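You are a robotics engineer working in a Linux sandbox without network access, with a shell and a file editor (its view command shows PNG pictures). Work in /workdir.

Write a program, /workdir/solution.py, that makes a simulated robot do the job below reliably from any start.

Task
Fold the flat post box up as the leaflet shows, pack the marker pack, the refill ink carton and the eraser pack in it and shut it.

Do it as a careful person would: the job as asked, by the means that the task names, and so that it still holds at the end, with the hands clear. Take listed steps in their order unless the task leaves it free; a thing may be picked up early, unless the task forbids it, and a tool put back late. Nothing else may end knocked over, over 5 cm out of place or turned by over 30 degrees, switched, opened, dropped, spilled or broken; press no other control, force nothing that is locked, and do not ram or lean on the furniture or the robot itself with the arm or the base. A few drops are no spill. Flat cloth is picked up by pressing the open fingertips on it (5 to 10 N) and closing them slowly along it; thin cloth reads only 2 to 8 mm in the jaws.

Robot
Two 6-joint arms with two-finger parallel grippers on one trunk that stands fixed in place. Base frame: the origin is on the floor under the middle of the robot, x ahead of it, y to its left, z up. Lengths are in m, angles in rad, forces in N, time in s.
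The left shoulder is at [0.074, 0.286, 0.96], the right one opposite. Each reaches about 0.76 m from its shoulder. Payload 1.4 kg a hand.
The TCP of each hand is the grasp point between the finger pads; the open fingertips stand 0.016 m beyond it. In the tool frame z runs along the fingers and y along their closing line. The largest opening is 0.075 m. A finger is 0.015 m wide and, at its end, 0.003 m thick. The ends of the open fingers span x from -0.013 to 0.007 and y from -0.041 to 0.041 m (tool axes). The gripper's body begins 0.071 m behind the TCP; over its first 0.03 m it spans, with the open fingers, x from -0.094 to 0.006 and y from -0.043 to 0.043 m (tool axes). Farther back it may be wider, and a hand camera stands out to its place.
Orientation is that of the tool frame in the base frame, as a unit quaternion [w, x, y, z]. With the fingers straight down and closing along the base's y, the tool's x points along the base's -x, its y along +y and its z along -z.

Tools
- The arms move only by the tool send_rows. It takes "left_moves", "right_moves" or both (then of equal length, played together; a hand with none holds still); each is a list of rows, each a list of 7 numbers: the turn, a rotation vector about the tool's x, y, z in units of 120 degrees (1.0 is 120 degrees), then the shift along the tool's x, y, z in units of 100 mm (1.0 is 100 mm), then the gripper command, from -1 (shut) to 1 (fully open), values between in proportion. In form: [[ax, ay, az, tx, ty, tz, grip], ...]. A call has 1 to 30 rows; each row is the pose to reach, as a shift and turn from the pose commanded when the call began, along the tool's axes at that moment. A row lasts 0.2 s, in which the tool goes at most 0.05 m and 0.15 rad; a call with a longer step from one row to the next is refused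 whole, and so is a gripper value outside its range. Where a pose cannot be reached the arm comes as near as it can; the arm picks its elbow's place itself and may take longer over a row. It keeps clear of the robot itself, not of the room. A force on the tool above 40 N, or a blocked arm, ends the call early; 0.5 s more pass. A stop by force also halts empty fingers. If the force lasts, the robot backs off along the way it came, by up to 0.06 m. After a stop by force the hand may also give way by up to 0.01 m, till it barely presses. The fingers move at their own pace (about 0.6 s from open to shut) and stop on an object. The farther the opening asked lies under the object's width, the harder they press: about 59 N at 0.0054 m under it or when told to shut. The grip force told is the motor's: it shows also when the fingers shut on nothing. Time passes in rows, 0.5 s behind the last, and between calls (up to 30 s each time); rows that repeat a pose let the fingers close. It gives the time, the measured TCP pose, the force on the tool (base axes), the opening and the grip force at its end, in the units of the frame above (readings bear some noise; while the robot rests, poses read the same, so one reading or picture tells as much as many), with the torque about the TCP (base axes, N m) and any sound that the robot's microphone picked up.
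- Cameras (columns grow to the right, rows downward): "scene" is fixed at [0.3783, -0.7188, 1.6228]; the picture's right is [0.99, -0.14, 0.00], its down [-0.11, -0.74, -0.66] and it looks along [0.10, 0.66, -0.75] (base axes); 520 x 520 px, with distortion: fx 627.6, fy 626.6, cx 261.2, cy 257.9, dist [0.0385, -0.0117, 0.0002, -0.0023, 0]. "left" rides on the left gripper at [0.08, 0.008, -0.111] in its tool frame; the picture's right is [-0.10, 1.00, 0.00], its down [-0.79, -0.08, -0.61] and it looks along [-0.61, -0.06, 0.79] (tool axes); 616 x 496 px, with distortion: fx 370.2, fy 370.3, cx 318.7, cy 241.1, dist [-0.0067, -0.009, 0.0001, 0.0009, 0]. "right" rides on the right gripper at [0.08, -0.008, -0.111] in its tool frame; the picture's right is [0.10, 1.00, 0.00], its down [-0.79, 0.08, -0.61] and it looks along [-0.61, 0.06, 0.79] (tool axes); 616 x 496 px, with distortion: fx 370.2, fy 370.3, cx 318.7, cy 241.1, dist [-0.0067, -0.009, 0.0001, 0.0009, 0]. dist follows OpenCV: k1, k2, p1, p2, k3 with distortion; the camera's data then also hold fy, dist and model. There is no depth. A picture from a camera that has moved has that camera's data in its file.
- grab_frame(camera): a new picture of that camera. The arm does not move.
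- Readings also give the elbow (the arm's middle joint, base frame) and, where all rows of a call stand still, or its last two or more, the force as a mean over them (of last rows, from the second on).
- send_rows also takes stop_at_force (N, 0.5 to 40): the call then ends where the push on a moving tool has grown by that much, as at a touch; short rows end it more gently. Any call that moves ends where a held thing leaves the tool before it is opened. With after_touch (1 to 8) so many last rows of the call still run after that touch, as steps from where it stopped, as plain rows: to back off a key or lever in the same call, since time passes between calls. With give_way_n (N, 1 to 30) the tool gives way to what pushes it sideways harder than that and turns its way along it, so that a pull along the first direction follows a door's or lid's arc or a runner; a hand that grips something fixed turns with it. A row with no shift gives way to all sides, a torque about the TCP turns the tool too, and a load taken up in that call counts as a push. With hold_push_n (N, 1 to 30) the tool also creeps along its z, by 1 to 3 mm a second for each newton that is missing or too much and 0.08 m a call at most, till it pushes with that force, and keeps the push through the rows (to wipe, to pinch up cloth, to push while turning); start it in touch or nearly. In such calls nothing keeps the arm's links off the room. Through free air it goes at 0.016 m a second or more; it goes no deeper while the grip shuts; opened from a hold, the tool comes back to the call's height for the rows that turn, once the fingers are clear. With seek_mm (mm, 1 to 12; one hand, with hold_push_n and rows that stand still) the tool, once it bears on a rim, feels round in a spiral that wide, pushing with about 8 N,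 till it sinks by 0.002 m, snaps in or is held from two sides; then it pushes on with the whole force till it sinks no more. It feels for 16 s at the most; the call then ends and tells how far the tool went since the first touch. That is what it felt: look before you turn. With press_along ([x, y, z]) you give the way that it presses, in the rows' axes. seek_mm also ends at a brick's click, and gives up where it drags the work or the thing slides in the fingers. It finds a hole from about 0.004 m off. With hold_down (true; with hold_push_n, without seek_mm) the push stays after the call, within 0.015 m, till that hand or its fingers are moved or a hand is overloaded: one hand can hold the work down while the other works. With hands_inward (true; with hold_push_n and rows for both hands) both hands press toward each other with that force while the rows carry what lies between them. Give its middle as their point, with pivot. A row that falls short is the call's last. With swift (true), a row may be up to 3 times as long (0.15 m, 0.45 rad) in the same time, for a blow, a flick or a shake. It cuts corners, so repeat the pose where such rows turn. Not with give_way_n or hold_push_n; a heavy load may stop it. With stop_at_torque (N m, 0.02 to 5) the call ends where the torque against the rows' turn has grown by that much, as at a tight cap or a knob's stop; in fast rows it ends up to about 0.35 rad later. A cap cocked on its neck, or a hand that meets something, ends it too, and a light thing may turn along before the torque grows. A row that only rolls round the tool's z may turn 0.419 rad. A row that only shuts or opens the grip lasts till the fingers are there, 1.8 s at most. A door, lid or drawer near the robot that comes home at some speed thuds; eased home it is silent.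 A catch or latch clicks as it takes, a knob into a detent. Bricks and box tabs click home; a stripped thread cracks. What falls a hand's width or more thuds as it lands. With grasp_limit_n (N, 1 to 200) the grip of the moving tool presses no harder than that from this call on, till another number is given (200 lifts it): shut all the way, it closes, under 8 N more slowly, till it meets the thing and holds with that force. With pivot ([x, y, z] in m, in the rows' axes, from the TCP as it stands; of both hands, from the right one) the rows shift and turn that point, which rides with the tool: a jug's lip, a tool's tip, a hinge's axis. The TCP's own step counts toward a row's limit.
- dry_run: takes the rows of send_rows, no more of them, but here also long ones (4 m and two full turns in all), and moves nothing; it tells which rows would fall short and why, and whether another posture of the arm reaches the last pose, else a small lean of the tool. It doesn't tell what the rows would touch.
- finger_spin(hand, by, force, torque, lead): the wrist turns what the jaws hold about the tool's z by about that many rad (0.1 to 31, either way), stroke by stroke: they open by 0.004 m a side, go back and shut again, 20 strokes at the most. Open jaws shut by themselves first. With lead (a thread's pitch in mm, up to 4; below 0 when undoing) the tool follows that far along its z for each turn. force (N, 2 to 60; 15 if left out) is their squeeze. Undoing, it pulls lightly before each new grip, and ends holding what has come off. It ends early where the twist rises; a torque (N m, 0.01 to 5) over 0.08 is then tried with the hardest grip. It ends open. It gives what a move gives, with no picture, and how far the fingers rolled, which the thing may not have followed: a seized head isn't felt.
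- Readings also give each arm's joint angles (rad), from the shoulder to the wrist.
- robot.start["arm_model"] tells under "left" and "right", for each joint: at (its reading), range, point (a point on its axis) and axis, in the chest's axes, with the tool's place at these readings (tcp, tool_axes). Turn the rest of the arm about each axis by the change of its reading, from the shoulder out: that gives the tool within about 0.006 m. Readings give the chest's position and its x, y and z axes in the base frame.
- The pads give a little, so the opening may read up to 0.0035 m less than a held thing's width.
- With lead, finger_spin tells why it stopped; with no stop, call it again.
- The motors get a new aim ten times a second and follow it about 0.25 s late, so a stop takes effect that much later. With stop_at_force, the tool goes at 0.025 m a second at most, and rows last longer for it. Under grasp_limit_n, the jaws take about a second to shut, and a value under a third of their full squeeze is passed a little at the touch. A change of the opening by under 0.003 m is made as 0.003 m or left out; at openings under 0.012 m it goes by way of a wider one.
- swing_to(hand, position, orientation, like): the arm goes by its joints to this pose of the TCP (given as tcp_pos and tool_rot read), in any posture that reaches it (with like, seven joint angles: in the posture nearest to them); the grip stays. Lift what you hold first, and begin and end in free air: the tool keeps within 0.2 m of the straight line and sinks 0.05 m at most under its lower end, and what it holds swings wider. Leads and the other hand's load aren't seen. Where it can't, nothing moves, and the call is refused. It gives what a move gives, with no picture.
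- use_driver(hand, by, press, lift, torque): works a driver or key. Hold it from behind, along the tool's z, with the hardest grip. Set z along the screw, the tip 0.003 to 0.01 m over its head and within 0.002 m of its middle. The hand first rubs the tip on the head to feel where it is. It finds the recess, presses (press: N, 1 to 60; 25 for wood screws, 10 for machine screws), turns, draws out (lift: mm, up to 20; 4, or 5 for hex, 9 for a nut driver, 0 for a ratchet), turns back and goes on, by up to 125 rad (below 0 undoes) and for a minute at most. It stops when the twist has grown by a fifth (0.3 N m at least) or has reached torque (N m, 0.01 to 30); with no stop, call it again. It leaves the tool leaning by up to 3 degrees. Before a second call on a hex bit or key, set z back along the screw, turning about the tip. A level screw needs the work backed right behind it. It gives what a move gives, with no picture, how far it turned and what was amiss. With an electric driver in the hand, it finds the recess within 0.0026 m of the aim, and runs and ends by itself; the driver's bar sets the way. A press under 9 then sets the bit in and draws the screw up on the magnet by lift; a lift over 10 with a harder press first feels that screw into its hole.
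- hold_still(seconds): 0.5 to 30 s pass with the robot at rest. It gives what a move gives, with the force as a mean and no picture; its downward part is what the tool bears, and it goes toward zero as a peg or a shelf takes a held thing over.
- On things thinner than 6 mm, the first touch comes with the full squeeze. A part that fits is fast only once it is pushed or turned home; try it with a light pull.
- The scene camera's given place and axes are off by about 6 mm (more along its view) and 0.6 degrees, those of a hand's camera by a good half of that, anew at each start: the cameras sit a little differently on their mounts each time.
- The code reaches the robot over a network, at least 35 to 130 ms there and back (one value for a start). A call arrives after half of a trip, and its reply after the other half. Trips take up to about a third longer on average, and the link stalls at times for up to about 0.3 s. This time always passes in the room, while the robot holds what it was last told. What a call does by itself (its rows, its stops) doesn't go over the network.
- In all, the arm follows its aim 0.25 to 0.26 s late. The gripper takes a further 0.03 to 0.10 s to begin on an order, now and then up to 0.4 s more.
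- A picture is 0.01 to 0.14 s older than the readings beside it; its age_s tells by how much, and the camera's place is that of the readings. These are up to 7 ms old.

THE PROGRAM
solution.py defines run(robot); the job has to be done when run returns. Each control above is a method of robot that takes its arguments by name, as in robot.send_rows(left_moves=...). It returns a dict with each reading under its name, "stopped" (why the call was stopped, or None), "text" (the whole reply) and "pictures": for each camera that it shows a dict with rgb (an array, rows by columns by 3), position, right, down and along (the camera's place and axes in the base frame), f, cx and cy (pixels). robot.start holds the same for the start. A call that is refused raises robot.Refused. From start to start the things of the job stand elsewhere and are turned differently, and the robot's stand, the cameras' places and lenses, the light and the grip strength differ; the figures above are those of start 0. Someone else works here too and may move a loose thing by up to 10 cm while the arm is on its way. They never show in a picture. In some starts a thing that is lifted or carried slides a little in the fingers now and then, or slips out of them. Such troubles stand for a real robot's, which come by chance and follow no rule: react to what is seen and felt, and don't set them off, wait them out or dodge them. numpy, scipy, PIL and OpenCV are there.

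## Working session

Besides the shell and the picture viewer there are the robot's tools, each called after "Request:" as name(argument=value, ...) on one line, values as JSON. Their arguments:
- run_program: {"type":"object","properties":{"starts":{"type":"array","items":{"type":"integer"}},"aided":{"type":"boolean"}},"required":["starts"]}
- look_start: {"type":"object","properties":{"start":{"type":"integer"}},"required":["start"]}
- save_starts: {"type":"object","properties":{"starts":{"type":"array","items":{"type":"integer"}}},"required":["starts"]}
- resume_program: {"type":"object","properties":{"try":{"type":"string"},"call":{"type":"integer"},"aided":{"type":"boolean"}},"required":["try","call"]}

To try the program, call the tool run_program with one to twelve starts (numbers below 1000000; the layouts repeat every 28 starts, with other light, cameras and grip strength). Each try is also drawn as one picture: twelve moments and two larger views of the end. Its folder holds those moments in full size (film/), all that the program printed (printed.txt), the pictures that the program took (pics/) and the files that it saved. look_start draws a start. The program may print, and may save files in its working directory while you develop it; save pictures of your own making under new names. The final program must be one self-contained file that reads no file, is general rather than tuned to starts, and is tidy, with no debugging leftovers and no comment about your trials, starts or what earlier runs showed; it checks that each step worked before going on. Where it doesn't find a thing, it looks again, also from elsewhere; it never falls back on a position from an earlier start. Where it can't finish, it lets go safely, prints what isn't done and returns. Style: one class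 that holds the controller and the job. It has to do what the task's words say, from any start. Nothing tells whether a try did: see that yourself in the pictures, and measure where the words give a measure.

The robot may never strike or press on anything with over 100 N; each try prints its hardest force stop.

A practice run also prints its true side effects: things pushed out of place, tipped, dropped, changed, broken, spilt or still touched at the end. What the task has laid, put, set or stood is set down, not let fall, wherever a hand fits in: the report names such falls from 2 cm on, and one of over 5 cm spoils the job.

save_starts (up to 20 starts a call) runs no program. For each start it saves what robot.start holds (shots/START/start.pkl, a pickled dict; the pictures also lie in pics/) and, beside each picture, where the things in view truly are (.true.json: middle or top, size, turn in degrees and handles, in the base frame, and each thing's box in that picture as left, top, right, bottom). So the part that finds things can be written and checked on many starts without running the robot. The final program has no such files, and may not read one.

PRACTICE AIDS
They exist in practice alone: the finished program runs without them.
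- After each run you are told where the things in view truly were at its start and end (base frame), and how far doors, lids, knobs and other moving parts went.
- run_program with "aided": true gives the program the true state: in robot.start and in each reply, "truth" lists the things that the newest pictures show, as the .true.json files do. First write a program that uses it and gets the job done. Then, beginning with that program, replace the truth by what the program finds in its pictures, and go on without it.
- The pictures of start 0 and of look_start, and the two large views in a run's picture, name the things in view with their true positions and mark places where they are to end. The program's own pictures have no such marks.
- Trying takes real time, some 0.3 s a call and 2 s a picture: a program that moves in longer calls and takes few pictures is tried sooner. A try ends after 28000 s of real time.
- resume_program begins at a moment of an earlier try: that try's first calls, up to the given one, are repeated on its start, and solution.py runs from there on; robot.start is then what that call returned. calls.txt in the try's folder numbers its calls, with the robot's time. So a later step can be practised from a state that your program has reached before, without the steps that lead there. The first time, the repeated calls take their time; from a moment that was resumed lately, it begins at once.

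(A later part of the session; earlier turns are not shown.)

```bash
cd /workdir && cat src/a_geometry.py src/a_paths.py
```

```text
"""Folds a flat post box, packs three goods in it and shuts it.

Lengths are in mm, hinge angles in degrees, joint angles in rad and forces in N. The box frame
has its origin on the table under the middle of the base: u runs toward the lid, v to the left.
"""
from collections import namedtuple
from itertools import product

import cv2
import numpy as np
from scipy.optimize import least_squares
from scipy.spatial.transform import Rotation

U, V, UP = np.eye(3)
TABLE = 740.0


# ---------------------------------------------------------------- rigid motions

def unit(v):
    return v / np.linalg.norm(v, axis=-1, keepdims=True)


def dot(a, b):
    return (a * b).sum(-1)


def rot(axis, degrees=1.0):
    return cv2.Rodrigues(np.asarray(axis, float) * np.radians(degrees))[0]


def turn_of(R):
    """Rotation vector in degrees."""
    return np.degrees(Rotation.from_matrix(R[:3, :3]).as_rotvec())


def pose(R=np.eye(3), p=(0, 0, 0)):
    T = np.eye(4)
    T[:3, :3], T[:3, 3] = R, p
    return T


def inv(T):
    return pose(T[:3, :3].T, -T[:3, :3].T @ T[:3, 3])


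def apply(T, points):
    return np.asarray(points, float) @ T[:3, :3].T + T[:3, 3]


def about(point, axis, degrees):
    R = rot(axis, degrees)
    return pose(R, point - R @ point)


def blend(A, B, share):
    return pose(A[:3, :3] @ rot(turn_of(inv(A) @ B), share), A[:3, 3] + (B - A)[:3, 3] * share)


def on_table(x, y, heading):
    return pose(rot(UP, heading), (x, y, TABLE))


def wrap(degrees):
    return (degrees + 180) % 360 - 180


# ---------------------------------------------------------------- the arms

SIDE = {"left": 1, "right": -1}
OTHER = {"left": "right", "right": "left"}
LOWEST = np.array([-2.58, -1.536, 0.035, -1.536, 0.035, -2.059])
HIGHEST = np.array([3.02, 2.059, 3.054, 1.536, 3.107, 2.059])
PARKED = np.array([-0.85, 0.15, 1.65, 1.2, 1.57, 0.0])
STIFFNESS = np.array([75, 75, 75, 36, 15, 11]) * 1000.0  # N mm / rad
DEAD_BAND = np.array([4.4, 16, 8.5, 10, 10.5, 7.5]) / 1000  # friction, as joint lag
DROOP = np.array([0, 2.5, 1, 0, 0, 0]) / 1000
OPEN = 75.0
TIP = 16.0  # the fingertips lie this far beyond the TCP
TOE, HEEL = 7.0, -6.0  # ends of the flat fingertip along the tool's x
FINGER = np.array([(-31, 0, -19), (HEEL, 0, TIP), (TOE, 0, TIP), (TOE, 2.7, TIP), (TOE, 7.5, -11),
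                   (TOE, 21.7, -45)])  # outline as the hand's own camera sees it
FINGER_BALLS = np.array([(0, 0, 2, 14), (-15, 0, -24, 24), (-55, 0, -48, 26), (-8, 0, -52, 24),
                         (-84, 0, -52, 18)], float)
BODY_BALLS = np.array([(-20, 0, -82, 40), (-68, 0, -82, 40), (-44, 0, -122, 33), (-44, 0, -166, 40),
                       (85, 0, -120, 22), (35, 0, -115, 14)], float)
LINK_RADII = np.array([38, 45, 42, 42, 48, 55, 45], float)
PLATFORM = np.array([(-20, 0, 878), (150, 400, 25)], float)  # middle and half size


def solve(hand, T, offsets=0.0):
    """Joint angles for tool poses, their distance from the limits, and points along the links."""
    s, x, z = SIDE[hand], T[..., :3, 0], T[..., :3, 2]
    base, upper, fore = np.array([60, 300 * s, 960.0]), 264.0, 252.24
    wrist = T[..., :3, 3] - 166.3 * z - 44 * x
    out = unit((wrist - base) * [1, 1, 0])

    def ray(angle):
        return out * np.sin(angle)[..., None] + UP * np.cos(angle)[..., None]

    pitch = np.arctan2(-z[..., 2], dot(z, out))
    far = dot(wrist - base, out) - 20 - 74 * np.cos(pitch)
    high = wrist[..., 2] - base[2] + 74 * np.sin(pitch)
    span = np.hypot(far, high)
    lift = np.arctan2(far, high) - np.arccos(
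        np.clip((upper ** 2 + span ** 2 - fore ** 2) / (2 * upper * span), -1, 1))
    bend = np.arccos(np.clip((span ** 2 - upper ** 2 - fore ** 2) / (2 * upper * fore), -1, 1))
    slope = lift + bend + 0.24017 - np.pi / 2
    q = np.stack([-s * np.arctan2(out[..., 1], out[..., 0]), lift, bend + 0.24017, pitch - slope,
                  np.pi / 2 + s * np.arcsin(np.clip(dot(z, np.cross(UP, out)), -1, 1)),
                  -s * np.arctan2(dot(np.cross(x, ray(pitch)), z), -dot(x, ray(pitch)))], -1)
    margin = np.minimum(np.minimum(q - offsets - LOWEST, HIGHEST - q + offsets).min(-1),
                        (upper + fore - 6 - span) / 180)
    elbow, joint = base + 20 * out + upper * ray(lift), wrist - 74 * ray(pitch + np.pi / 2)
    forearm = [joint + (elbow + 60 * ray(slope) - joint) * f for f in (0, 0.25, 0.5, 0.75)]
    links = [wrist + 60 * ray(pitch), *forearm, elbow, elbow - upper / 2 * ray(lift)]
    return q, margin, np.stack(links, -2)


def forward(hand, q):
    """Tool pose and Jacobian at these joint angles."""
    s, T, points, axes = SIDE[hand], np.eye(4), [], []
    places = [(60, 960), (80, 960), (80, 1224), (325, 1284), (399, 1284), (434.3, 1284)]
    angles = np.degrees(q) - [0, 0, 90, 0, 90, 0]
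    for (x, z), axis, angle in zip(places, (-s * UP, V, V, V, s * UP, -s * U), angles):
        point = np.array([x, 300 * s, z])
        points.append(apply(T, point))
        axes.append(T[:3, :3] @ axis)
        T = T @ about(point, axis, angle)
    T = T @ pose(rot(V, 90), (565.3, 300 * s, 1240))
    return T, np.hstack([np.cross(axes, T[:3, 3] - points), axes]).T


def arm_balls(hand, T, opening, offsets=0.0):
    """Joint margin and balls (x, y, z, radius) that cover the fingers, the hand and the arm."""
    _, margin, links = solve(hand, T, offsets)
    half = np.array([0, opening / 2, 0, 0])
    local = np.vstack([FINGER_BALLS + half, FINGER_BALLS - half, BODY_BALLS])
    middles = np.einsum("...ij,nj->...ni", T[..., :3, :3], local[:, :3]) + T[..., None, :3, 3]
    middles = np.concatenate([middles, links], -2)
    radii = np.broadcast_to(np.r_[local[:, 3], LINK_RADII], middles.shape[:-1])
    return margin, np.concatenate([middles, radii[..., None]], -1)


def gap(a, b):
    """Smallest distance between two sets of balls."""
    a, b = a[..., :, None, :], b[..., None, :, :]
    apart = np.linalg.norm(a[..., :3] - b[..., :3], axis=-1) - a[..., 3] - b[..., 3]
    return apart.min((-1, -2), initial=1000)


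def stance(heading=0.0, pitch=0.0, lean=0.0):
    """Tool axes: fingers down and closing across the heading, then pointing ahead by pitch and
    to the left by lean."""
    return rot(UP, heading) @ rot(U, lean) @ rot(V, 180 - pitch)


def aim(R, point, opening, force=(0, 0, 0), at=None, lead=0.0):
    """A waypoint: the middle between the fingertips (or a spot that much nearer to their toes) is
    at the point and exerts the force, there or at another point."""
    T = pose(R, point - R @ [lead, 0, TIP])
    return T, np.r_[opening, force, np.cross((point if at is None else at) - T[:3, 3], force)]


def lowest(R):
    """Where the fingertip is lowest, between heel and toe."""
    return np.clip(-60 * R[2, 0], HEEL / 2, TOE)


def shifted(waypoint, shift=(0, 0, 0), opening=None):
    """The same waypoint moved along, without its force."""
    T, effort = waypoint
    return pose(p=shift) @ T, np.r_[effort[0] if opening is None else opening, np.zeros(6)]


# ---------------------------------------------------------------- the box

CARD = 2.8


def cut_blank():
    """Name -> parent, point on the hinge, hinge axis and flat outline of each panel."""
    def mirror(points):
        return [(u, -v) for u, v in points[::-1]]

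    def strip(parent, u, axis, *half):
        return parent, np.array([u, 0, CARD / 2]), axis, [*half, *mirror(half)]

    panels = {"base": strip(None, 0, V, (61.6, 91.5), (-61.6, 91.5)),
              "front": strip("base", -61.6, V, (-61.6, 92.8), (-109.6, 92.8)),
              "top": strip("front", -109.6, V, (-109.6, 89.2), (-116.5, 89.2)),
              "inner": strip("top", -116.5, V, (-116.5, 89.2), (-163.7, 86.3)),
              "back": strip("base", 61.6, -V, (109.6, 92), (61.6, 92)),
              "lid": strip("back", 109.6, -V, (222.8, 87.5), (109.6, 87.5)),
              "flap": strip("lid", 222.8, -V, (262.8, 71), (222.8, 82.5))}
    side = [(58.2, 91.5), (58.2, 139.8), (-58.3, 139.8), (-58.3, 91.5)]
    front_ear = [(-58.3, 94.6), (-58.3, 138.3), (-99.5, 138.3), (-119.3, 127.5), (-119.3, 94.6)]
    back_ear = [(113.5, 94.6), (113.5, 127.5), (94.5, 138.3), (58.2, 138.3), (58.2, 94.6)]
    wing = [(215.7, 87.5), (201, 127.6), (158, 127.6), (135, 114), (122, 103), (117.3, 95.5),
            (115.3, 87.5)]
    for which, s in SIDE.items():
        for name, parent, u, v, axis, outline in (
                ("side", "base", 0, 91.5, s * U, side),
                ("front ear", which + " side", -58.3, 91.5, V, front_ear),
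                ("back ear", which + " side", 58.2, 91.5, -V, back_ear),
                ("wing", "lid", 175, 86.8, s * U, wing)):
            panels[f"{which} {name}"] = (parent, np.array([u, v * s, CARD / 2]), axis,
                                         outline if s > 0 else mirror(outline))
    return panels


PANELS = cut_blank()
NAMES = list(PANELS)
HINGES = NAMES[1:]


def carries(hinge, panel):
    return panel is not None and (panel == hinge or carries(hinge, PANELS[panel][0]))


CARRIED = np.array([[carries(hinge, panel) for hinge in HINGES] for panel in NAMES])


def sample_edges():
    """Rows of panel number, u, v, outward direction and 'is a cut' along all edges of the blank."""
    def ring(points):
        return list(zip(points, points[1:] + points[:1]))

    edges = []
    for name, (_, _, _, outline) in PANELS.items():
        creases = [PANELS[h][1:3] for h in HINGES if name in (h, PANELS[h][0])]
        for a, b in ring(outline):
            cut = not any(max(abs(np.cross([*end, 0] - point, axis)[2]) for end in (a, b)) < 1
                          for point, axis in creases)
            if name == "inner" and cut and a[0] == b[0]:
                edges += [(name, (a[0] - tab, v), (a[0] - tab, w), True) for v, w, tab in (
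                    (86, 68, 0), (65, 35, 2.7), (32, -32, 0), (-35, -65, 2.7), (-68, -86, 0))]
            else:
                edges.append((name, a, b, cut))
    for v, w in ((32, 68.7), (-68.7, -32)):
        slot = [(-58.3, v), (-58.3, w), (-53.3, w), (-53.3, v)]
        edges += [("base", a, b, True) for a, b in ring(slot)]
    rows = []
    for name, a, b, cut in edges:
        way = np.subtract(b, a)
        count = max(1, int(np.linalg.norm(way) / 4))
        rows += [(NAMES.index(name), *(a + way * f), unit(way)[1], -unit(way)[0], cut)
                 for f in (np.arange(count) + 0.5) / count]
    return np.array(rows)


EDGES = sample_edges()


def panel_poses(angles):
    """Poses of all panels in the box frame."""
    poses = {"base": np.eye(4)}
    for name, angle in zip(HINGES, angles):
        parent, point, axis, _ = PANELS[name]
        poses[name] = poses[parent] @ about(point, axis, angle)
    return np.array(list(poses.values()))


def visible_cuts(poses, eye):
    """Points on the cut edges that the eye sees, the edges' directions, the outward directions
    and the panel numbers."""
    rows = EDGES[EDGES[:, 5] > 0]
    panel = rows[:, 0].astype(int)
    eyes = np.array([apply(inv(T), eye) for T in poses])
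    face = np.where(eyes[panel, 2] > CARD / 2, CARD, 0)
    points = np.einsum("nij,nj->ni", poses[panel, :3], np.c_[rows[:, 1:3], face, np.ones(len(rows))])
    outward = np.einsum("nij,nj->ni", poses[panel, :3, :2], rows[:, 3:5])
    seen = np.ones(len(rows), bool)
    for i, name in enumerate(NAMES):
        local, corners = apply(inv(poses[i]), points), np.array(PANELS[name][3], float)
        normals = unit(np.roll(corners, -1, 0) - corners)[:, ::-1] * [1, -1]
        for z in (0, CARD):
            share = (z - local[:, 2]) / (eyes[i, 2] - local[:, 2] + 1e-9)
            hit = local[:, :2] + share[:, None] * (eyes[i, :2] - local[:, :2])
            inside = (hit @ normals.T - dot(corners, normals)).max(1) < 0.5
            seen &= ~(inside & (share > 0.004) & (share < 1) & (panel != i))
    along = np.cross(poses[panel, :3, 2], outward)
    return points[seen], along[seen], outward[seen], panel[seen]


# ---------------------------------------------------------------- pictures

def told_pose(picture):
    a, _, b = np.linalg.svd(np.column_stack([picture[k] for k in ("right", "down", "along")]))
    return pose(a @ b, np.array(picture["position"]) * 1000)


def project(picture, camera, points):
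    """Pixels of points; far outside the picture for points that the camera can't see."""
    local = apply(inv(camera), points)
    depth = np.maximum(local[..., 2], 1)
    x, y = local[..., 0] / depth + 100 * (depth < 20), local[..., 1] / depth
    k1, k2, p1, p2, _ = picture["dist"]
    r2 = np.minimum(x * x + y * y, 2)
    gain = 1 + k1 * r2 + k2 * r2 * r2 + 2 * np.clip(p1 * y + p2 * x, -0.1, 0.1)
    return np.stack([(x * gain + p2 * r2) * picture["f"] + picture["cx"],
                     (y * gain + p1 * r2) * picture["fy"] + picture["cy"]], -1)


def sample(image, pixels):
    """Values of an image at a grid of pixels; zero outside."""
    return cv2.remap(image, np.clip(pixels, -9, 9999).astype("f4"), None, cv2.INTER_LINEAR)


def edge_normals(picture, camera, points, along):
    pixels = project(picture, camera, points)
    return pixels, unit(project(picture, camera, points + along) - pixels + 1e-9)[:, ::-1] * [1, -1]


def edge_strength(inside, outside):
    """How much two sets of features (see BoxPacker.features) look like the rim of a card face."""
    step = np.linalg.norm(inside[..., :3] - outside[..., :3], axis=-1)
    weight = np.minimum(inside[..., 4], outside[..., 4])
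    return step * weight * (1 - 0.5 * outside[..., 3] * (outside[..., 0] > inside[..., 0]))



# ---------------------------------------------------------------- strokes of the hands
# Each function gives named lists of waypoints in the box frame for tool axes R.

# One way to do a step; holds are the points where the other hand may press on the blank meanwhile.
Way = namedtuple("Way", "name hand strokes cost holds press", defaults=(0.0, (), 12.0))
Hold = namedtuple("Hold", "hand point R")
HOVER = 55.0
PACE = {"prise": 4, "lift": 4, "press": 6, "bend": 8, "roll": 8, "release": 16}  # mm a row
HOLDING = [stance(heading, pitch, lean) for heading in range(0, 360, 30)
           for pitch, lean in ((0, 0), (30, 0), (0, 25), (0, -25), (25, 25), (25, -25))]


def hinge_line(name, along):
    """A point on the hinge of a flat panel, the hinge's axis, the way out and how far the edge is."""
    _, point, axis, _ = PANELS[name]
    out, outline = np.cross(UP, axis), PANELS[{"front": "inner", "back": "lid"}.get(name, name)][3]
    return point + along * np.abs(axis), axis, out, dot(outline - point[:2], out[:2]).max()


def pressing(point, R, force, height=CARD):
    """The shut fingers press on the card."""
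    point = np.r_[point, height]
    return {"press": [aim(R, point + 3 * UP, 0, lead=lowest(R)), aim(R, point, 0, -UP * force, lead=lowest(R))],
            "release": [aim(R, point + height * UP, 0, lead=lowest(R)) for height in (3, 70)]}


def gripping(point, R):
    """Takes a standing wall between the fingers."""
    return {"grip": [aim(R, point, opening, lead=lowest(R)) for opening in (30, 0, 0)],
            "release": [aim(R, point + height * UP, 30, lead=lowest(R)) for height in (0, 0, 45)]}


def swinging(which, end, R, now, over=163):
    """Pinches an ear and turns it round its corner, nearly up to its side."""
    away, inward, start = (-U if end == "front" else U), -SIDE[which] * V, max(now, 26)

    def turned(angle, opening, height=31):
        Q, turn = (rot(np.cross(away, inward), a) for a in (angle, max(angle, start)))
        return aim(turn @ R, 58.3 * away - 91.5 * inward + Q @ away * 46 + height * UP, opening, lead=lowest(R))

    return {"grip": [turned(now + 3, 60), turned(start, 16), turned(start, 0), turned(start, 0)],
            "swing": [turned(angle, 0) for angle in np.linspace(start, over, 12)] + [turned(over, 0)],
            "release": [turned(angle, 0) for angle in np.linspace(over, 90, 5)]
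            + [turned(90, 24), turned(90, 24), turned(90, 24, 75)]}


def on_panel(name, point, **angles):
    """Where a point of the flat blank is when the hinges have these angles."""
    return apply(panel_poses([angles.get(hinge, 0) for hinge in HINGES])[NAMES.index(name)], point)


def with_finger(R, side, point, opening, force=(0, 0, 0)):
    """A waypoint with the tip of the finger that lies toward that side at the point."""
    across = R[:, 1] * np.sign(R[:, 1] @ side)
    return aim(R, point - across * opening / 2, opening, force, np.asarray(point), lowest(R))


def bending(name, along, R, now, over, force):
    """A finger's pad pushes against the edge of a panel, lifts it, gets behind it and bends it so
    far over that it springs back to upright. A panel that lies quite flat is first lifted a little
    and let go, which leaves a gap for the fingertip."""
    hinge, axis, out, length = hinge_line(name, along)
    gap, push = length * np.sin(np.radians(np.clip(now, 0, 90))), 2.6 * force

    def at(angle, force=(0, 0, 0), drop=0.0, outside=0.0):
        point = hinge + rot(axis, angle) @ (out * length - UP * CARD / 2) - drop * rot(axis, max(angle, 90)) @ out
        return with_finger(rot(axis, -5) @ R, out, point + out * outside, np.interp(angle, (30, 90), (60, 26)), force)

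    def along_panel(angle, push, lift, drop=0.0):
        return at(angle, rot(axis, angle) @ (UP * lift - out * push), drop)

    strokes, land = {}, [at(0, drop=-5, outside=6), at(0, -4 * UP, outside=6)]
    if gap < 4 and name != "back":
        far, most = (13, 12) if name == "front" else (21, 4.2 * force)
        strokes["prise"] = land + [along_panel(0, 12, -5), along_panel(0, 12, 0), along_panel(7, 12, 1.5),
                                   along_panel(13, most, most / 5), along_panel(far, most, most / 4),
                                   along_panel(8, 9, 1.5), along_panel(5, 2, 0), at(5, outside=8)]
    if gap < 12:
        now, drop = 0, 0
        strokes["lift"] = land + [along_panel(0, push, -5), along_panel(0, push, 0)]
    else:
        drop = 9
        strokes["lift"] = [at(now, drop=-5, outside=12), at(now, drop=drop, outside=12), at(now, drop=drop)]
    strokes["lift"] += [at(angle, (UP * angle / 100 - out) * push, drop) for angle in (12, 26) if angle > now]
    strokes["bend"] = [at(angle, (UP / 4 - out) * 1.5 * force, 8) for angle in (42,) if angle > now] + [
        along_panel(angle, 0, force, 10) for angle in (60, 75, 90, 110, 130, 148, 160, over) if now < angle <= over]
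    strokes["release"] = [along_panel(over - back, 0, force * (1 - back / 75), 10) for back in (25, 50)] + [
        at(max(over - 78, 40), drop=10, outside=4), shifted(at(max(over - 78, 40), outside=4), 40 * UP)]
    return strokes


def rolling(along, R, now):
    """The back of one finger pushes the upper half of the front wall over and down; the other
    finger backs the wall, and the jaws squeeze both halves together."""
    def behind(front, over, opening, force=0, shift=(0, 0, 0)):
        point = on_panel("inner", (-154, along, 0), front=front, top=0.55 * over, inner=0.45 * over)
        return with_finger(R, U, point + shift, opening, rot(V, front + over) @ UP * force)

    wall = np.array([-58, along, 14])
    return {"enter": [behind(*now, 60, shift=(-24, 0, 20)), behind(*now, 60, shift=(-24, 0, 0))],
            "roll": [behind(*now, 60, shift=(-6, 0, 0)), behind(70, now[1] + 8, 60, 3, (-4, 0, 0))]
            + [behind(90, over, 70, 6) for over in (20, 45, 70, 95, 118) if over > now[1] + 15]
            + [behind(90, 147, 34, 6), behind(90, 165, 22, 3)] + [aim(R, wall, 0, -4 * UP, lead=lowest(R))] * 3,
            "release": gripping(wall, R)["release"]}
```

```bash
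cd /workdir && cat src/b_control.py src/c_vision.py
```

```text
# Parts of the estimated state. Each arm has six joint offsets, a shift of its base (2), a shift
# of its tool (3) and the sag of its wrist; the scene camera has a shift and a turn.
PLACE, FOLDS = slice(0, 3), slice(3, 17)
ERRORS = {"scene": slice(17, 23), "left": slice(23, 35), "right": slice(35, 47)}
MAP_CORNER, MAP_SIZE, CELL = np.array([0, -640]), (240, 360), 4.0
ARM_DOUBT = [0.7, 1, 1, 3, 3, 3, 7, 5, 1.5, 1.5, 1.5, 1]


class BoxPacker:
    """The controller and the job."""

    def __init__(self, robot):
        self.robot, self.reading = robot, robot.start
        self.state = np.zeros(47)
        self.state[[ERRORS[hand].stop - 1 for hand in SIDE]] = 1.8
        self.doubt = np.diag(np.r_[[8, 8, 2], [0.3] * 14, [7] * 3, [0.7] * 3, ARM_DOUBT * 2] ** 2)
        self.sent, self.joints, self.effort, self.lag, self.settled = {}, {}, {}, {}, {}
        for hand in SIDE:
            self.effort[hand] = np.r_[OPEN, np.zeros(6)]
            self.rebase(hand)
            self.settled[hand] = 4
        self.mount = {h: inv(self.sent[h]) @ told_pose(robot.start["pictures"][h]) for h in SIDE}
        self.mount_error = {hand: np.zeros(3) for hand in SIDE}
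        self.mount_shifts = {hand: [] for hand in SIDE}
        self.ground = np.full((*MAP_SIZE, 3), 500.0)
        self.hold, self.clicks = None, 0

    # ------------------------------------------------------------ what is known

    @property
    def box(self):
        return on_table(*self.state[PLACE])

    def angle(self, hinge):
        return self.state[FOLDS][HINGES.index(hinge)]

    def panel(self, name):
        return panel_poses(self.state[FOLDS])[NAMES.index(name)]

    def forget(self, index, value, spread):
        self.doubt[index], self.doubt[:, index] = 0, 0
        self.state[index], self.doubt[index, index] = value, spread ** 2

    def expect(self, hinge, angle=None, spread=15.0):
        """Notes what an action should have done to a hinge."""
        self.forget(FOLDS.start + HINGES.index(hinge), self.angle(hinge) if angle is None else angle,
                    spread)

    def expect_place(self, spread=8.0, place=None):
        """Notes that the box may have moved."""
        for i, value in enumerate(self.state[PLACE].copy() if place is None else place):
            self.forget(i, value, spread if i < 2 else spread / 2.5)

    def read_joints(self, hand):
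        return np.delete(self.reading[hand + "_joint angles"], 2)

    def opening(self, hand):
        return self.reading[hand + "_gripper_width"] * 1000

    def joint_error(self, hand, q, errors):
        T, J = forward(hand, q)
        weight = np.r_[-UP, np.cross(T[:3, :3] @ [-30, 0, -110], -UP)] @ J / 400
        return np.radians(errors[:6] + errors[11] * weight * [0, 0, 0, 1, 1, 0])

    def true_pose(self, hand, q, errors=None):
        """Where the tool really is when the motors read q."""
        errors = self.state[ERRORS[hand]] if errors is None else errors
        T = forward(hand, q + self.joint_error(hand, q, errors))[0]
        return pose(p=(*errors[6:8], 0)) @ T @ pose(p=errors[8:11])

    def motor_angles(self, hand, T):
        errors = self.state[ERRORS[hand]]
        q = solve(hand, pose(p=(*-errors[6:8], 0)) @ T @ pose(p=-errors[8:11]))[0]
        return q - self.joint_error(hand, q, errors)

    def tool(self, hand):
        """Measured pose of the tool in the box frame."""
        return inv(self.box) @ self.true_pose(hand, self.read_joints(hand))

    # ------------------------------------------------------------ moving

    def rebase(self, hand):
        """The robot has taken the pose at which it stopped for its command."""
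        self.joints[hand], self.lag[hand] = self.read_joints(hand), np.zeros(6)
        self.sent[hand], self.settled[hand] = forward(hand, self.joints[hand])[0], 0
        self.effort[hand] = np.r_[self.effort[hand][0], np.zeros(6)]

    def settle(self, hand):
        """Learns from where a free arm has come to rest what its command and its friction are."""
        q, lead = self.read_joints(hand), self.lag[hand] * DEAD_BAND - DROOP
        self.settled[hand] = 1 if np.abs(q - self.joints[hand]).max() > 0.05 else self.settled[hand] + 1
        self.sent[hand] = blend(self.sent[hand], forward(hand, q + lead)[0], 1 / min(self.settled[hand], 4))
        self.lag[hand] = np.clip((solve(hand, self.sent[hand])[0] + DROOP - q) / DEAD_BAND, -1, 1)
        self.joints[hand] = q

    def play(self, tracks):
        """Sends lists of (joint angles, effort), leading the soft joints by what friction and the
        wanted force take. Returns whether the robot got through them without a stop."""
        steps = {hand: [] for hand in tracks}
        for i in range(min(map(len, tracks.values()))):
            goals, parts = {}, 1
            for hand, track in tracks.items():
                q, effort = track[i]
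                self.lag[hand] = np.clip(self.lag[hand] + (q - self.joints[hand]) / 0.004, -1, 1)
                lead = self.lag[hand] * DEAD_BAND - DROOP + effort[1:] @ forward(hand, q)[1] / STIFFNESS
                self.joints[hand], self.effort[hand] = q, effort
                before = steps[hand][-1][0] if steps[hand] else self.sent[hand]
                goals[hand] = before, forward(hand, np.clip(q + lead, LOWEST, HIGHEST))[0]
                change = inv(before) @ goals[hand][1]
                parts = max(parts, np.linalg.norm(change[:3, 3]) / 48, np.linalg.norm(turn_of(change)) / 8.3)
            for hand, (before, goal) in goals.items():
                steps[hand] += [(blend(before, goal, f), self.effort[hand][0])
                                for f in np.linspace(0, 1, int(np.ceil(parts)) + 1)[1:]]
        while all(steps.values()):
            rows = {}
            for hand, todo in steps.items():
                changes = [(inv(self.sent[hand]) @ T, opening) for T, opening in todo[:30]]
                rows[hand + "_moves"] = [
                    np.r_[turn_of(T) / 120, T[:3, 3] / 100, np.clip(2 * opening / OPEN - 1, -1, 1)].tolist()
                    for T, opening in changes]
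                self.sent[hand], steps[hand] = todo[:30][-1][0], todo[30:]
            self.reading = self.robot.send_rows(**rows)
            self.clicks += str(self.reading.get("heard")).count("click")
            if self.reading["stopped"] or any("out of reach" in key for key in self.reading):
                for hand in steps:
                    self.rebase(hand)
                return False
        return True

    def move(self, paths, step=12.0, frame=None):
        """Takes hands through waypoints in straight lines; the frame is the box's unless given."""
        frame = self.box if frame is None else frame
        now = {hand: (self.true_pose(hand, self.joints[hand]), self.effort[hand]) for hand in paths}
        tracks = {hand: [] for hand in paths}
        for i in range(max(map(len, paths.values()))):
            goals, parts = {}, 1
            for hand, path in paths.items():
                T, effort = path[min(i, len(path) - 1)]
                goals[hand] = frame @ T, np.r_[effort[0], (effort[1:].reshape(2, 3) @ frame[:3, :3].T).ravel()]
                change, more = inv(now[hand][0]) @ goals[hand][0], goals[hand][1] - now[hand][1]
                parts = max(parts, np.linalg.norm(change[:3, 3]) / step, np.linalg.norm(more[1:4]) * 3 / step,
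                            np.linalg.norm(turn_of(change)) / min(6, step / 2), abs(more[0]) / 20)
            for hand, (T, effort) in goals.items():
                start, before = now[hand]
                tracks[hand] += [(self.motor_angles(hand, blend(start, T, f)), before + (effort - before) * f)
                                 for f in np.linspace(0, 1, int(np.ceil(parts)) + 1)[1:]]
            now = goals
        return self.play(tracks)

    def insist(self, hand, times=2, most=22.0):
        """Presses on with an arm that is held back, by as much more as it lacks."""
        q, effort = self.joints[hand], self.effort[hand]
        J = forward(hand, q)[1]
        for _ in range(times):
            torques = effort[1:] @ J
            more = 1 + max(0, torques @ (q - self.read_joints(hand)) / (torques @ (torques / STIFFNESS)))
            effort = np.r_[effort[0], effort[1:] * min(more, most / np.linalg.norm(effort[1:4]))]
            if not self.play({hand: [(q, (effort + self.effort[hand]) / 2), (q, effort)]}):
                return False
        return True

    def room(self, points):
        """Distances from the table's front edge, from anything on the table, and from tall things."""
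        cell = np.clip((points[..., :2] - MAP_CORNER) / CELL + 0.5, 0, np.array(MAP_SIZE) - 1).astype(int)
        return np.moveaxis(self.ground[cell[..., 0], cell[..., 1]], -1, 0)

    def clearance(self, balls):
        """Distance from the robot's platform, the table and what stands about."""
        radius, height = balls[..., 3], balls[..., 2] - TABLE
        _, low, tall = self.room(balls)
        platform = np.linalg.norm(np.maximum(np.abs(balls[..., :3] - PLATFORM[0]) - PLATFORM[1], 0), axis=-1)
        table = height + np.where(np.arange(radius.shape[-1]) < 2 * len(FINGER_BALLS), 100, 10)
        return (np.min([platform, table, tall + height / 5, np.hypot(low, np.maximum(height - 25, 0))], 0) - radius).min(-1)

    def box_balls(self, box):
        rows = EDGES[::4]
        poses = box @ panel_poses(self.state[FOLDS])[rows[:, 0].astype(int)]
        return np.einsum("nij,nj->ni", poses, np.c_[rows[:, 1:3], np.ones((len(rows), 2))])

    def raised(self, hand, T, height):
        """The pose at that height, pointing outward as far as the wrist needs it."""
        axis = np.cross(unit(np.r_[T[:2, 3] - [60, 300 * SIDE[hand]], 0]), UP)
        poses = np.array([pose(rot(axis, tilt) @ T[:3, :3], (*T[:2, 3], height)) for tilt in range(0, 70, 10)])
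        return poses[np.argmax(np.minimum(solve(hand, poses)[1], min(0.15, solve(hand, T)[1])))]

    def route(self, hand, goal, opening):
        """Poses that lead to the goal, and by how much they come nearer to things than they should."""
        start, other = self.true_pose(hand, self.joints[hand]), OTHER[hand]
        other_arm = arm_balls(other, self.true_pose(other, self.joints[other]), self.effort[other][0])[1]
        box, best = self.box_balls(self.box), (None, np.inf)
        for height, drawn_in in ((0, 0), (90, 0), (140, 0), (200, 0), (270, 0), (140, 1), (270, 1)):
            ends = [start, goal]
            if height:
                ends = [self.raised(hand, T, max(T[2, 3], TABLE + height)) for T in ends]
            stops = [solve(hand, T)[0] for T in ends]
            if drawn_in:
                stops[1:1] = [np.r_[q[0], PARKED[1:5], q[5]] for q in stops]
            poses = [blend(start, ends[0], f) for f in np.linspace(0, 1, int(ends[0][2, 3] - start[2, 3] + 69) // 35)]
            for a, b in zip(stops, stops[1:]):
                poses += [forward(hand, q)[0] for q in np.linspace(a, b, int(np.abs(b - a).max() / 0.1) + 2)[1:]]
            poses += [blend(ends[1], goal, f) for f in np.linspace(0, 1, int(ends[1][2, 3] - goal[2, 3]) // 35 + 2)[1:]]
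            margin, balls = arm_balls(hand, np.array(poses), opening)
            room = np.array([self.clearance(balls), gap(balls, other_arm) - 10, gap(balls, box), margin * 300 + 15])
            lack = (np.minimum(room[:, [0, -1]].min(1), 15)[:, None] - room).max()
            if lack < best[1]:
                best = poses, lack
            if lack < 1:
                break
        return best

    def travel(self, hand, waypoint, frame=None):
        """Goes to a waypoint through free air."""
        goal, opening = (self.box if frame is None else frame) @ waypoint[0], waypoint[1][0]
        before = self.effort[hand][0]
        poses, lack = self.route(hand, goal, max(opening, before))
        if lack > 15:
            raise RuntimeError(f"no free way for the {hand} arm")
        poses[-1:] = [blend(poses[-2], goal, f) for f in (0.55, 0.85, 1)]
        self.play({hand: [(self.motor_angles(hand, T), np.r_[opening if i else before, np.zeros(6)])
                          for i, T in enumerate(poses[1:])]})
        self.settle(hand)

    def park(self, hand):
        if np.abs(self.joints[hand] - PARKED).max() > 0.15:
            self.travel(hand, (forward(hand, PARKED)[0], [OPEN]), np.eye(4))

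    # ------------------------------------------------------------ seeing the box

    def grab(self, camera):
        picture = dict(self.robot.grab_frame(camera=camera)["pictures"][camera], camera=camera)
        if camera in SIDE:
            picture["joints"] = solve(camera, told_pose(picture) @ inv(self.mount[camera]))[0]
            picture["opening"] = self.opening(camera)
        return picture

    def camera_pose(self, picture, errors=None):
        camera = picture["camera"]
        errors = self.state[ERRORS[camera]] if errors is None else errors
        if camera not in SIDE:
            return told_pose(picture) @ pose(rot(errors[3:]), errors[:3])
        return (self.true_pose(camera, picture["joints"], errors) @ pose(p=self.mount_error[camera])
                @ self.mount[camera])

    def measure_mount(self, picture):
        """How far a hand's camera sits off its told place, from the outline of the fingers."""
        points, along = [], []
        for s in (-1, 1):
            for a, b, count in zip(FINGER, FINGER[1:], (10, 5, 2, 10, 8)):
                points += list((np.linspace(a, b, count + 2)[1:-1] + V * picture["opening"] / 2) * [1, s, 1])
                along += [unit(b - a) * [s, 1, s]] * count
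        points, mount, shift = np.array(points), self.mount[picture["camera"]], np.zeros(3)
        red = cv2.GaussianBlur(picture["rgb"][..., 0].astype("f4"), (0, 0), 0.7)
        for reach in (24, 16, 10, 6, 4, 3, 2):
            pixels, normals = edge_normals(picture, mount, points - shift, np.array(along))
            offsets = np.arange(-reach - 1, reach + 1.01, 0.25)
            profile = sample(red, pixels[:, None] + offsets[:, None] * normals[:, None])
            found = pixels + normals * offsets[4:-4][(profile[:, 8:] - profile[:, :-8]).argmax(1), None]
            shift = least_squares(lambda d: dot(project(picture, mount, points - d) - found, normals),
                                  shift, loss="soft_l1", f_scale=reach / 6).x
        return shift

    def unhidden(self, picture, camera):
        """Mask of the pixels that the arms don't cover."""
        mask = np.ones(picture["rgb"].shape[:2], "u1")
        for hand in SIDE:
            if hand == picture["camera"]:
                mount = pose(p=self.mount_error[hand]) @ self.mount[hand]
                finger = np.vstack([(-60, 0, -60), FINGER, (TOE, 25, -56), (-40, 25, -60)]) + V * picture["opening"] / 2
                body = [(-1, -62, -61), (-1, 62, -61), (-1, 62, -120), (-1, -62, -120)]
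                for outline in (finger, finger * [1, -1, 1], body):
                    cv2.fillPoly(mask, [project(picture, mount, outline).astype("i4")], 0)
                continue
            balls = arm_balls(hand, self.box @ self.tool(hand), self.opening(hand))[1]
            for ball, pixel in zip(balls, project(picture, camera, balls[:, :3])):
                if np.abs(pixel).max() < 1500:
                    radius = 1.1 * ball[3] * picture["f"] / apply(inv(camera), ball[:3])[2]
                    cv2.circle(mask, (int(pixel[0]), int(pixel[1])), int(radius), 0, -1)
        return cv2.erode(mask, np.ones((7, 7), "u1"))

    def features(self, picture, camera):
        """Per pixel: brightness, two tints, likeness to the card, and whether it is unhidden."""
        r, g, b = cv2.split(cv2.GaussianBlur(picture["rgb"].astype("f4"), (0, 0), 0.7))
        mask = self.unhidden(picture, camera).astype("f4")
        layers = np.dstack([g, (g - r) / (g + r + 30), (b - g) / (b + g + 30), mask])
        poses = self.box @ panel_poses(self.state[FOLDS])[EDGES[:, 0].astype(int)]
        faces = np.einsum("nij,nj->ni", poses[:, :3], np.c_[EDGES[:, 1:3] - 20 * EDGES[:, 3:5], np.ones((len(EDGES), 2))])
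        seen = sample(layers, project(picture, camera, faces)[None])[0]
        seen = seen[(seen[:, 3] > 0.99) & (seen[:, 0] > 25) & (seen[:, 0] < 245)]
        if len(seen) < 20:
            return None
        card = np.median(seen[seen[:, 1] >= np.percentile(seen[:, 1], 30)], 0)
        layers = (layers[..., :3] - card[:3]) / [card[0], 0.17, 0.33]
        like = np.exp(-0.5 * (layers[..., 1] / 0.2) ** 2 - 0.5 * (layers[..., 2] / 0.25) ** 2)
        like *= np.clip((layers[..., 0] + 0.7) / 0.2, 0, 1)
        return np.dstack([layers, like, mask]).astype("f4")

    def rough_fit(self, picture, camera, features):
        """Searches the place of the box, then hinge after hinge, as far as they are in doubt."""
        shrink = 2 if picture["camera"] in SIDE else 1
        small = cv2.resize(features, None, fx=1 / shrink, fy=1 / shrink, interpolation=cv2.INTER_AREA)
        grid = np.dstack(np.meshgrid(np.arange(small.shape[1]), np.arange(small.shape[0])))
        votes = []
        for angle in np.arange(16) * np.pi / 8:
            normal = np.array([np.cos(angle), np.sin(angle)])
            strength = edge_strength(sample(small, grid - normal), sample(small, grid + normal))
            strength = np.minimum(strength / 0.25, 1) ** 2 * sample(small[..., 3], grid - 2 * normal)
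            strength = np.mean([sample(strength.astype("f4"), grid + k * normal[::-1] * [1, -1])
                                for k in (-4, -2, 0, 2, 4)], 0)
            votes.append(cv2.blur(cv2.dilate(strength, np.ones((3, 3), "u1")), (3, 3)) - 0.25 * small[..., 4])
        votes = np.pad(votes, ((0, 0), (1, 1), (1, 1)))

        def score(points, along, outward):
            pixels = project(picture, camera, points)
            normals = (project(picture, camera, points + along) - pixels)[..., ::-1] * [1, -1]
            normals *= np.sign(dot(project(picture, camera, points + outward) - pixels, normals))[..., None]
            way = np.round(np.arctan2(normals[..., 1], normals[..., 0]) * 8 / np.pi).astype(int) % 16
            cell = np.clip((pixels + 0.5) // shrink + 1, 0, np.array(votes.shape[:0:-1]) - 1).astype(int)
            return votes[way, cell[..., 1], cell[..., 0]].sum(-1)

        def known_cuts():
            *edges, panel = visible_cuts(on_table(*guess[PLACE]) @ panel_poses(guess[FOLDS]), camera[:3, 3])
            return [values[~CARRIED[panel][:, unsure].any(1)] for values in edges]

        guess, spread = self.state[:FOLDS.stop].copy(), np.sqrt(np.diag(self.doubt))
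        unsure = spread[FOLDS] > 4
        if spread[:2].max() > 3:
            points, along, outward = known_cuts()
            steps = np.arange(-2.5 * spread[0], 2.5 * spread[0] + 1, 2.5)
            shifts = np.array([(x, y, 0) for x in steps for y in steps])
            best, start = -np.inf, guess[PLACE].copy()
            for turn in np.arange(-2.5 * spread[2], 2.5 * spread[2] + 0.5, 1.3):
                T = about(self.box[:3, 3], UP, turn)
                total = 2 * score(apply(T, points[::2]) + shifts[:, None], along[::2] @ T[:3, :3].T, outward[::2] @ T[:3, :3].T)
                total -= dot(shifts, shifts) / spread[0] ** 2 + (turn / spread[2]) ** 2
                if total.max() > best:
                    best, guess[PLACE] = total.max(), start + shifts[total.argmax()] + UP * turn
        for k in np.flatnonzero(unsure):
            i, unsure[k] = FOLDS.start + k, False
            angles = self.state[i] + np.arange(-3 * spread[i], 3 * spread[i] + 1, 1.5 if CARRIED[:, k].sum() > 3 else 2.5)
            totals = []
            for guess[i] in angles:
                totals.append(score(*known_cuts()) - 0.3 * ((guess[i] - self.state[i]) / spread[i]) ** 2)
            guess[i] = angles[np.argmax(totals)]
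        return guess

    def fit(self, picture):
        """Updates the state from the cut edges in a picture. Returns whether the box was seen."""
        start, errors = self.camera_pose(picture), ERRORS[picture["camera"]]
        features = self.features(picture, start)
        if features is None:
            return False
        # The fit works on the box's state and a small motion of the camera.
        link = np.vstack([np.eye(FOLDS.stop, len(self.state)), np.zeros((6, len(self.state)))])
        for i, nudge in enumerate(np.eye(errors.stop - errors.start) * 0.1):
            change = inv(start) @ self.camera_pose(picture, self.state[errors] + nudge)
            link[-6:, errors.start + i] = np.r_[change[:3, 3], turn_of(change)] / 0.1
        noise = np.r_[[1e-4] * FOLDS.stop, np.array([0.5] * 3 + [0.02] * 3) * (1 if "joints" in picture else 0.02)]
        prior = link @ self.doubt @ link.T + np.diag(noise)
        stiffness = np.linalg.inv(prior)
        delta = np.r_[self.rough_fit(picture, start, features) - self.state[:FOLDS.stop], np.zeros(6)]
        for width in (20, 12, 7, 4, 2.5, 1.5, 1, 1)[0 if np.trace(prior[-3:, -3:]) > 4 else 3:]:
            now, camera = self.state[:FOLDS.stop] + delta[:-6], start @ pose(rot(delta[-3:]), delta[-6:-3])
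            poses = on_table(*now[PLACE]) @ panel_poses(now[FOLDS])
            edges = visible_cuts(poses, camera[:3, 3])
            shown = sample(features[..., 4], project(picture, camera, edges[0])[None])[0] > 0.99
            if shown.sum() < 30:
                return False
            points, along, outward, panel = (values[shown] for values in edges)
            pixels, normals = edge_normals(picture, camera, points, along)
            normals *= np.sign(dot(project(picture, camera, points + outward) - pixels, normals))[:, None]
            offsets = np.arange(-2 * width - 5, 2 * width + 5.01, 0.5)
            profile = np.mean([sample(features, project(picture, camera, points + k * along)[:, None]
                                      + offsets[:, None] * normals[:, None]) for k in (-1.5, 0, 1.5)], 0)
            strength = edge_strength(profile[:, 3:-7], profile[:, 7:-3])
            peaks = (strength[:, 1:-1] >= strength[:, :-2]) & (strength[:, 1:-1] > strength[:, 2:])
            peaks = peaks * np.minimum(strength[:, 1:-1] / 0.15, 1) ** 2 * profile[:, :-12, 3]
            slope = np.stack([dot(project(picture, camera, points + 0.1 * e) - pixels, normals) / 0.1
                              for e in np.eye(3)], 1)
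            pivots = [(poses[0, :3, 3], UP)]
            pivots += [(apply(T, PANELS[h][1]), T[:3, :3] @ PANELS[h][2]) for h, T in zip(HINGES, poses[1:])]
            pivots += [(camera[:3, 3], -axis) for axis in camera[:3, :3].T]
            turns = np.radians([dot(slope, np.cross(axis, points - origin)) for origin, axis in pivots]).T
            J = np.c_[slope[:, :2], turns[:, 0], turns[:, 1:-3] * CARRIED[panel], -slope @ camera[:3, :3], turns[:, -3:]]
            variance = width ** 2 + 0.3 * dot(slope, slope)
            change = np.zeros_like(delta)
            for _ in range(4):
                weights = peaks * np.exp(-0.5 * (offsets[6:-6] - (J @ change)[:, None]) ** 2 / variance[:, None])
                misses = weights @ offsets[6:-6] / (weights.sum(1) + 1e-9)
                match = weights.sum(1) / (weights.sum(1) + 0.15)
                share = np.bincount(panel, match, len(NAMES)) / (np.bincount(panel, None, len(NAMES)) + 2)
                pull = J.T * (match * (share[panel] > 0.3) / variance / 4)
                change = np.linalg.solve(pull @ J + stiffness, pull @ misses - stiffness @ delta)
            delta += change
        self.match = match.mean()
        if match.mean() < 0.4:
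            return False
        gain = self.doubt @ link.T @ stiffness
        self.state += gain @ delta
        self.doubt -= gain @ (prior - np.linalg.inv(pull @ J + stiffness)) @ gain.T
        self.doubt = (self.doubt + self.doubt.T) / 2
        return True

    def look(self, camera):
        picture = self.grab(camera)
        if camera in SIDE and picture["opening"] > 25 and len(self.mount_shifts[camera]) < 7:
            self.mount_shifts[camera].append(self.measure_mount(picture))
            self.mount_error[camera] = np.median(self.mount_shifts[camera], 0)
        return self.fit(picture)
```

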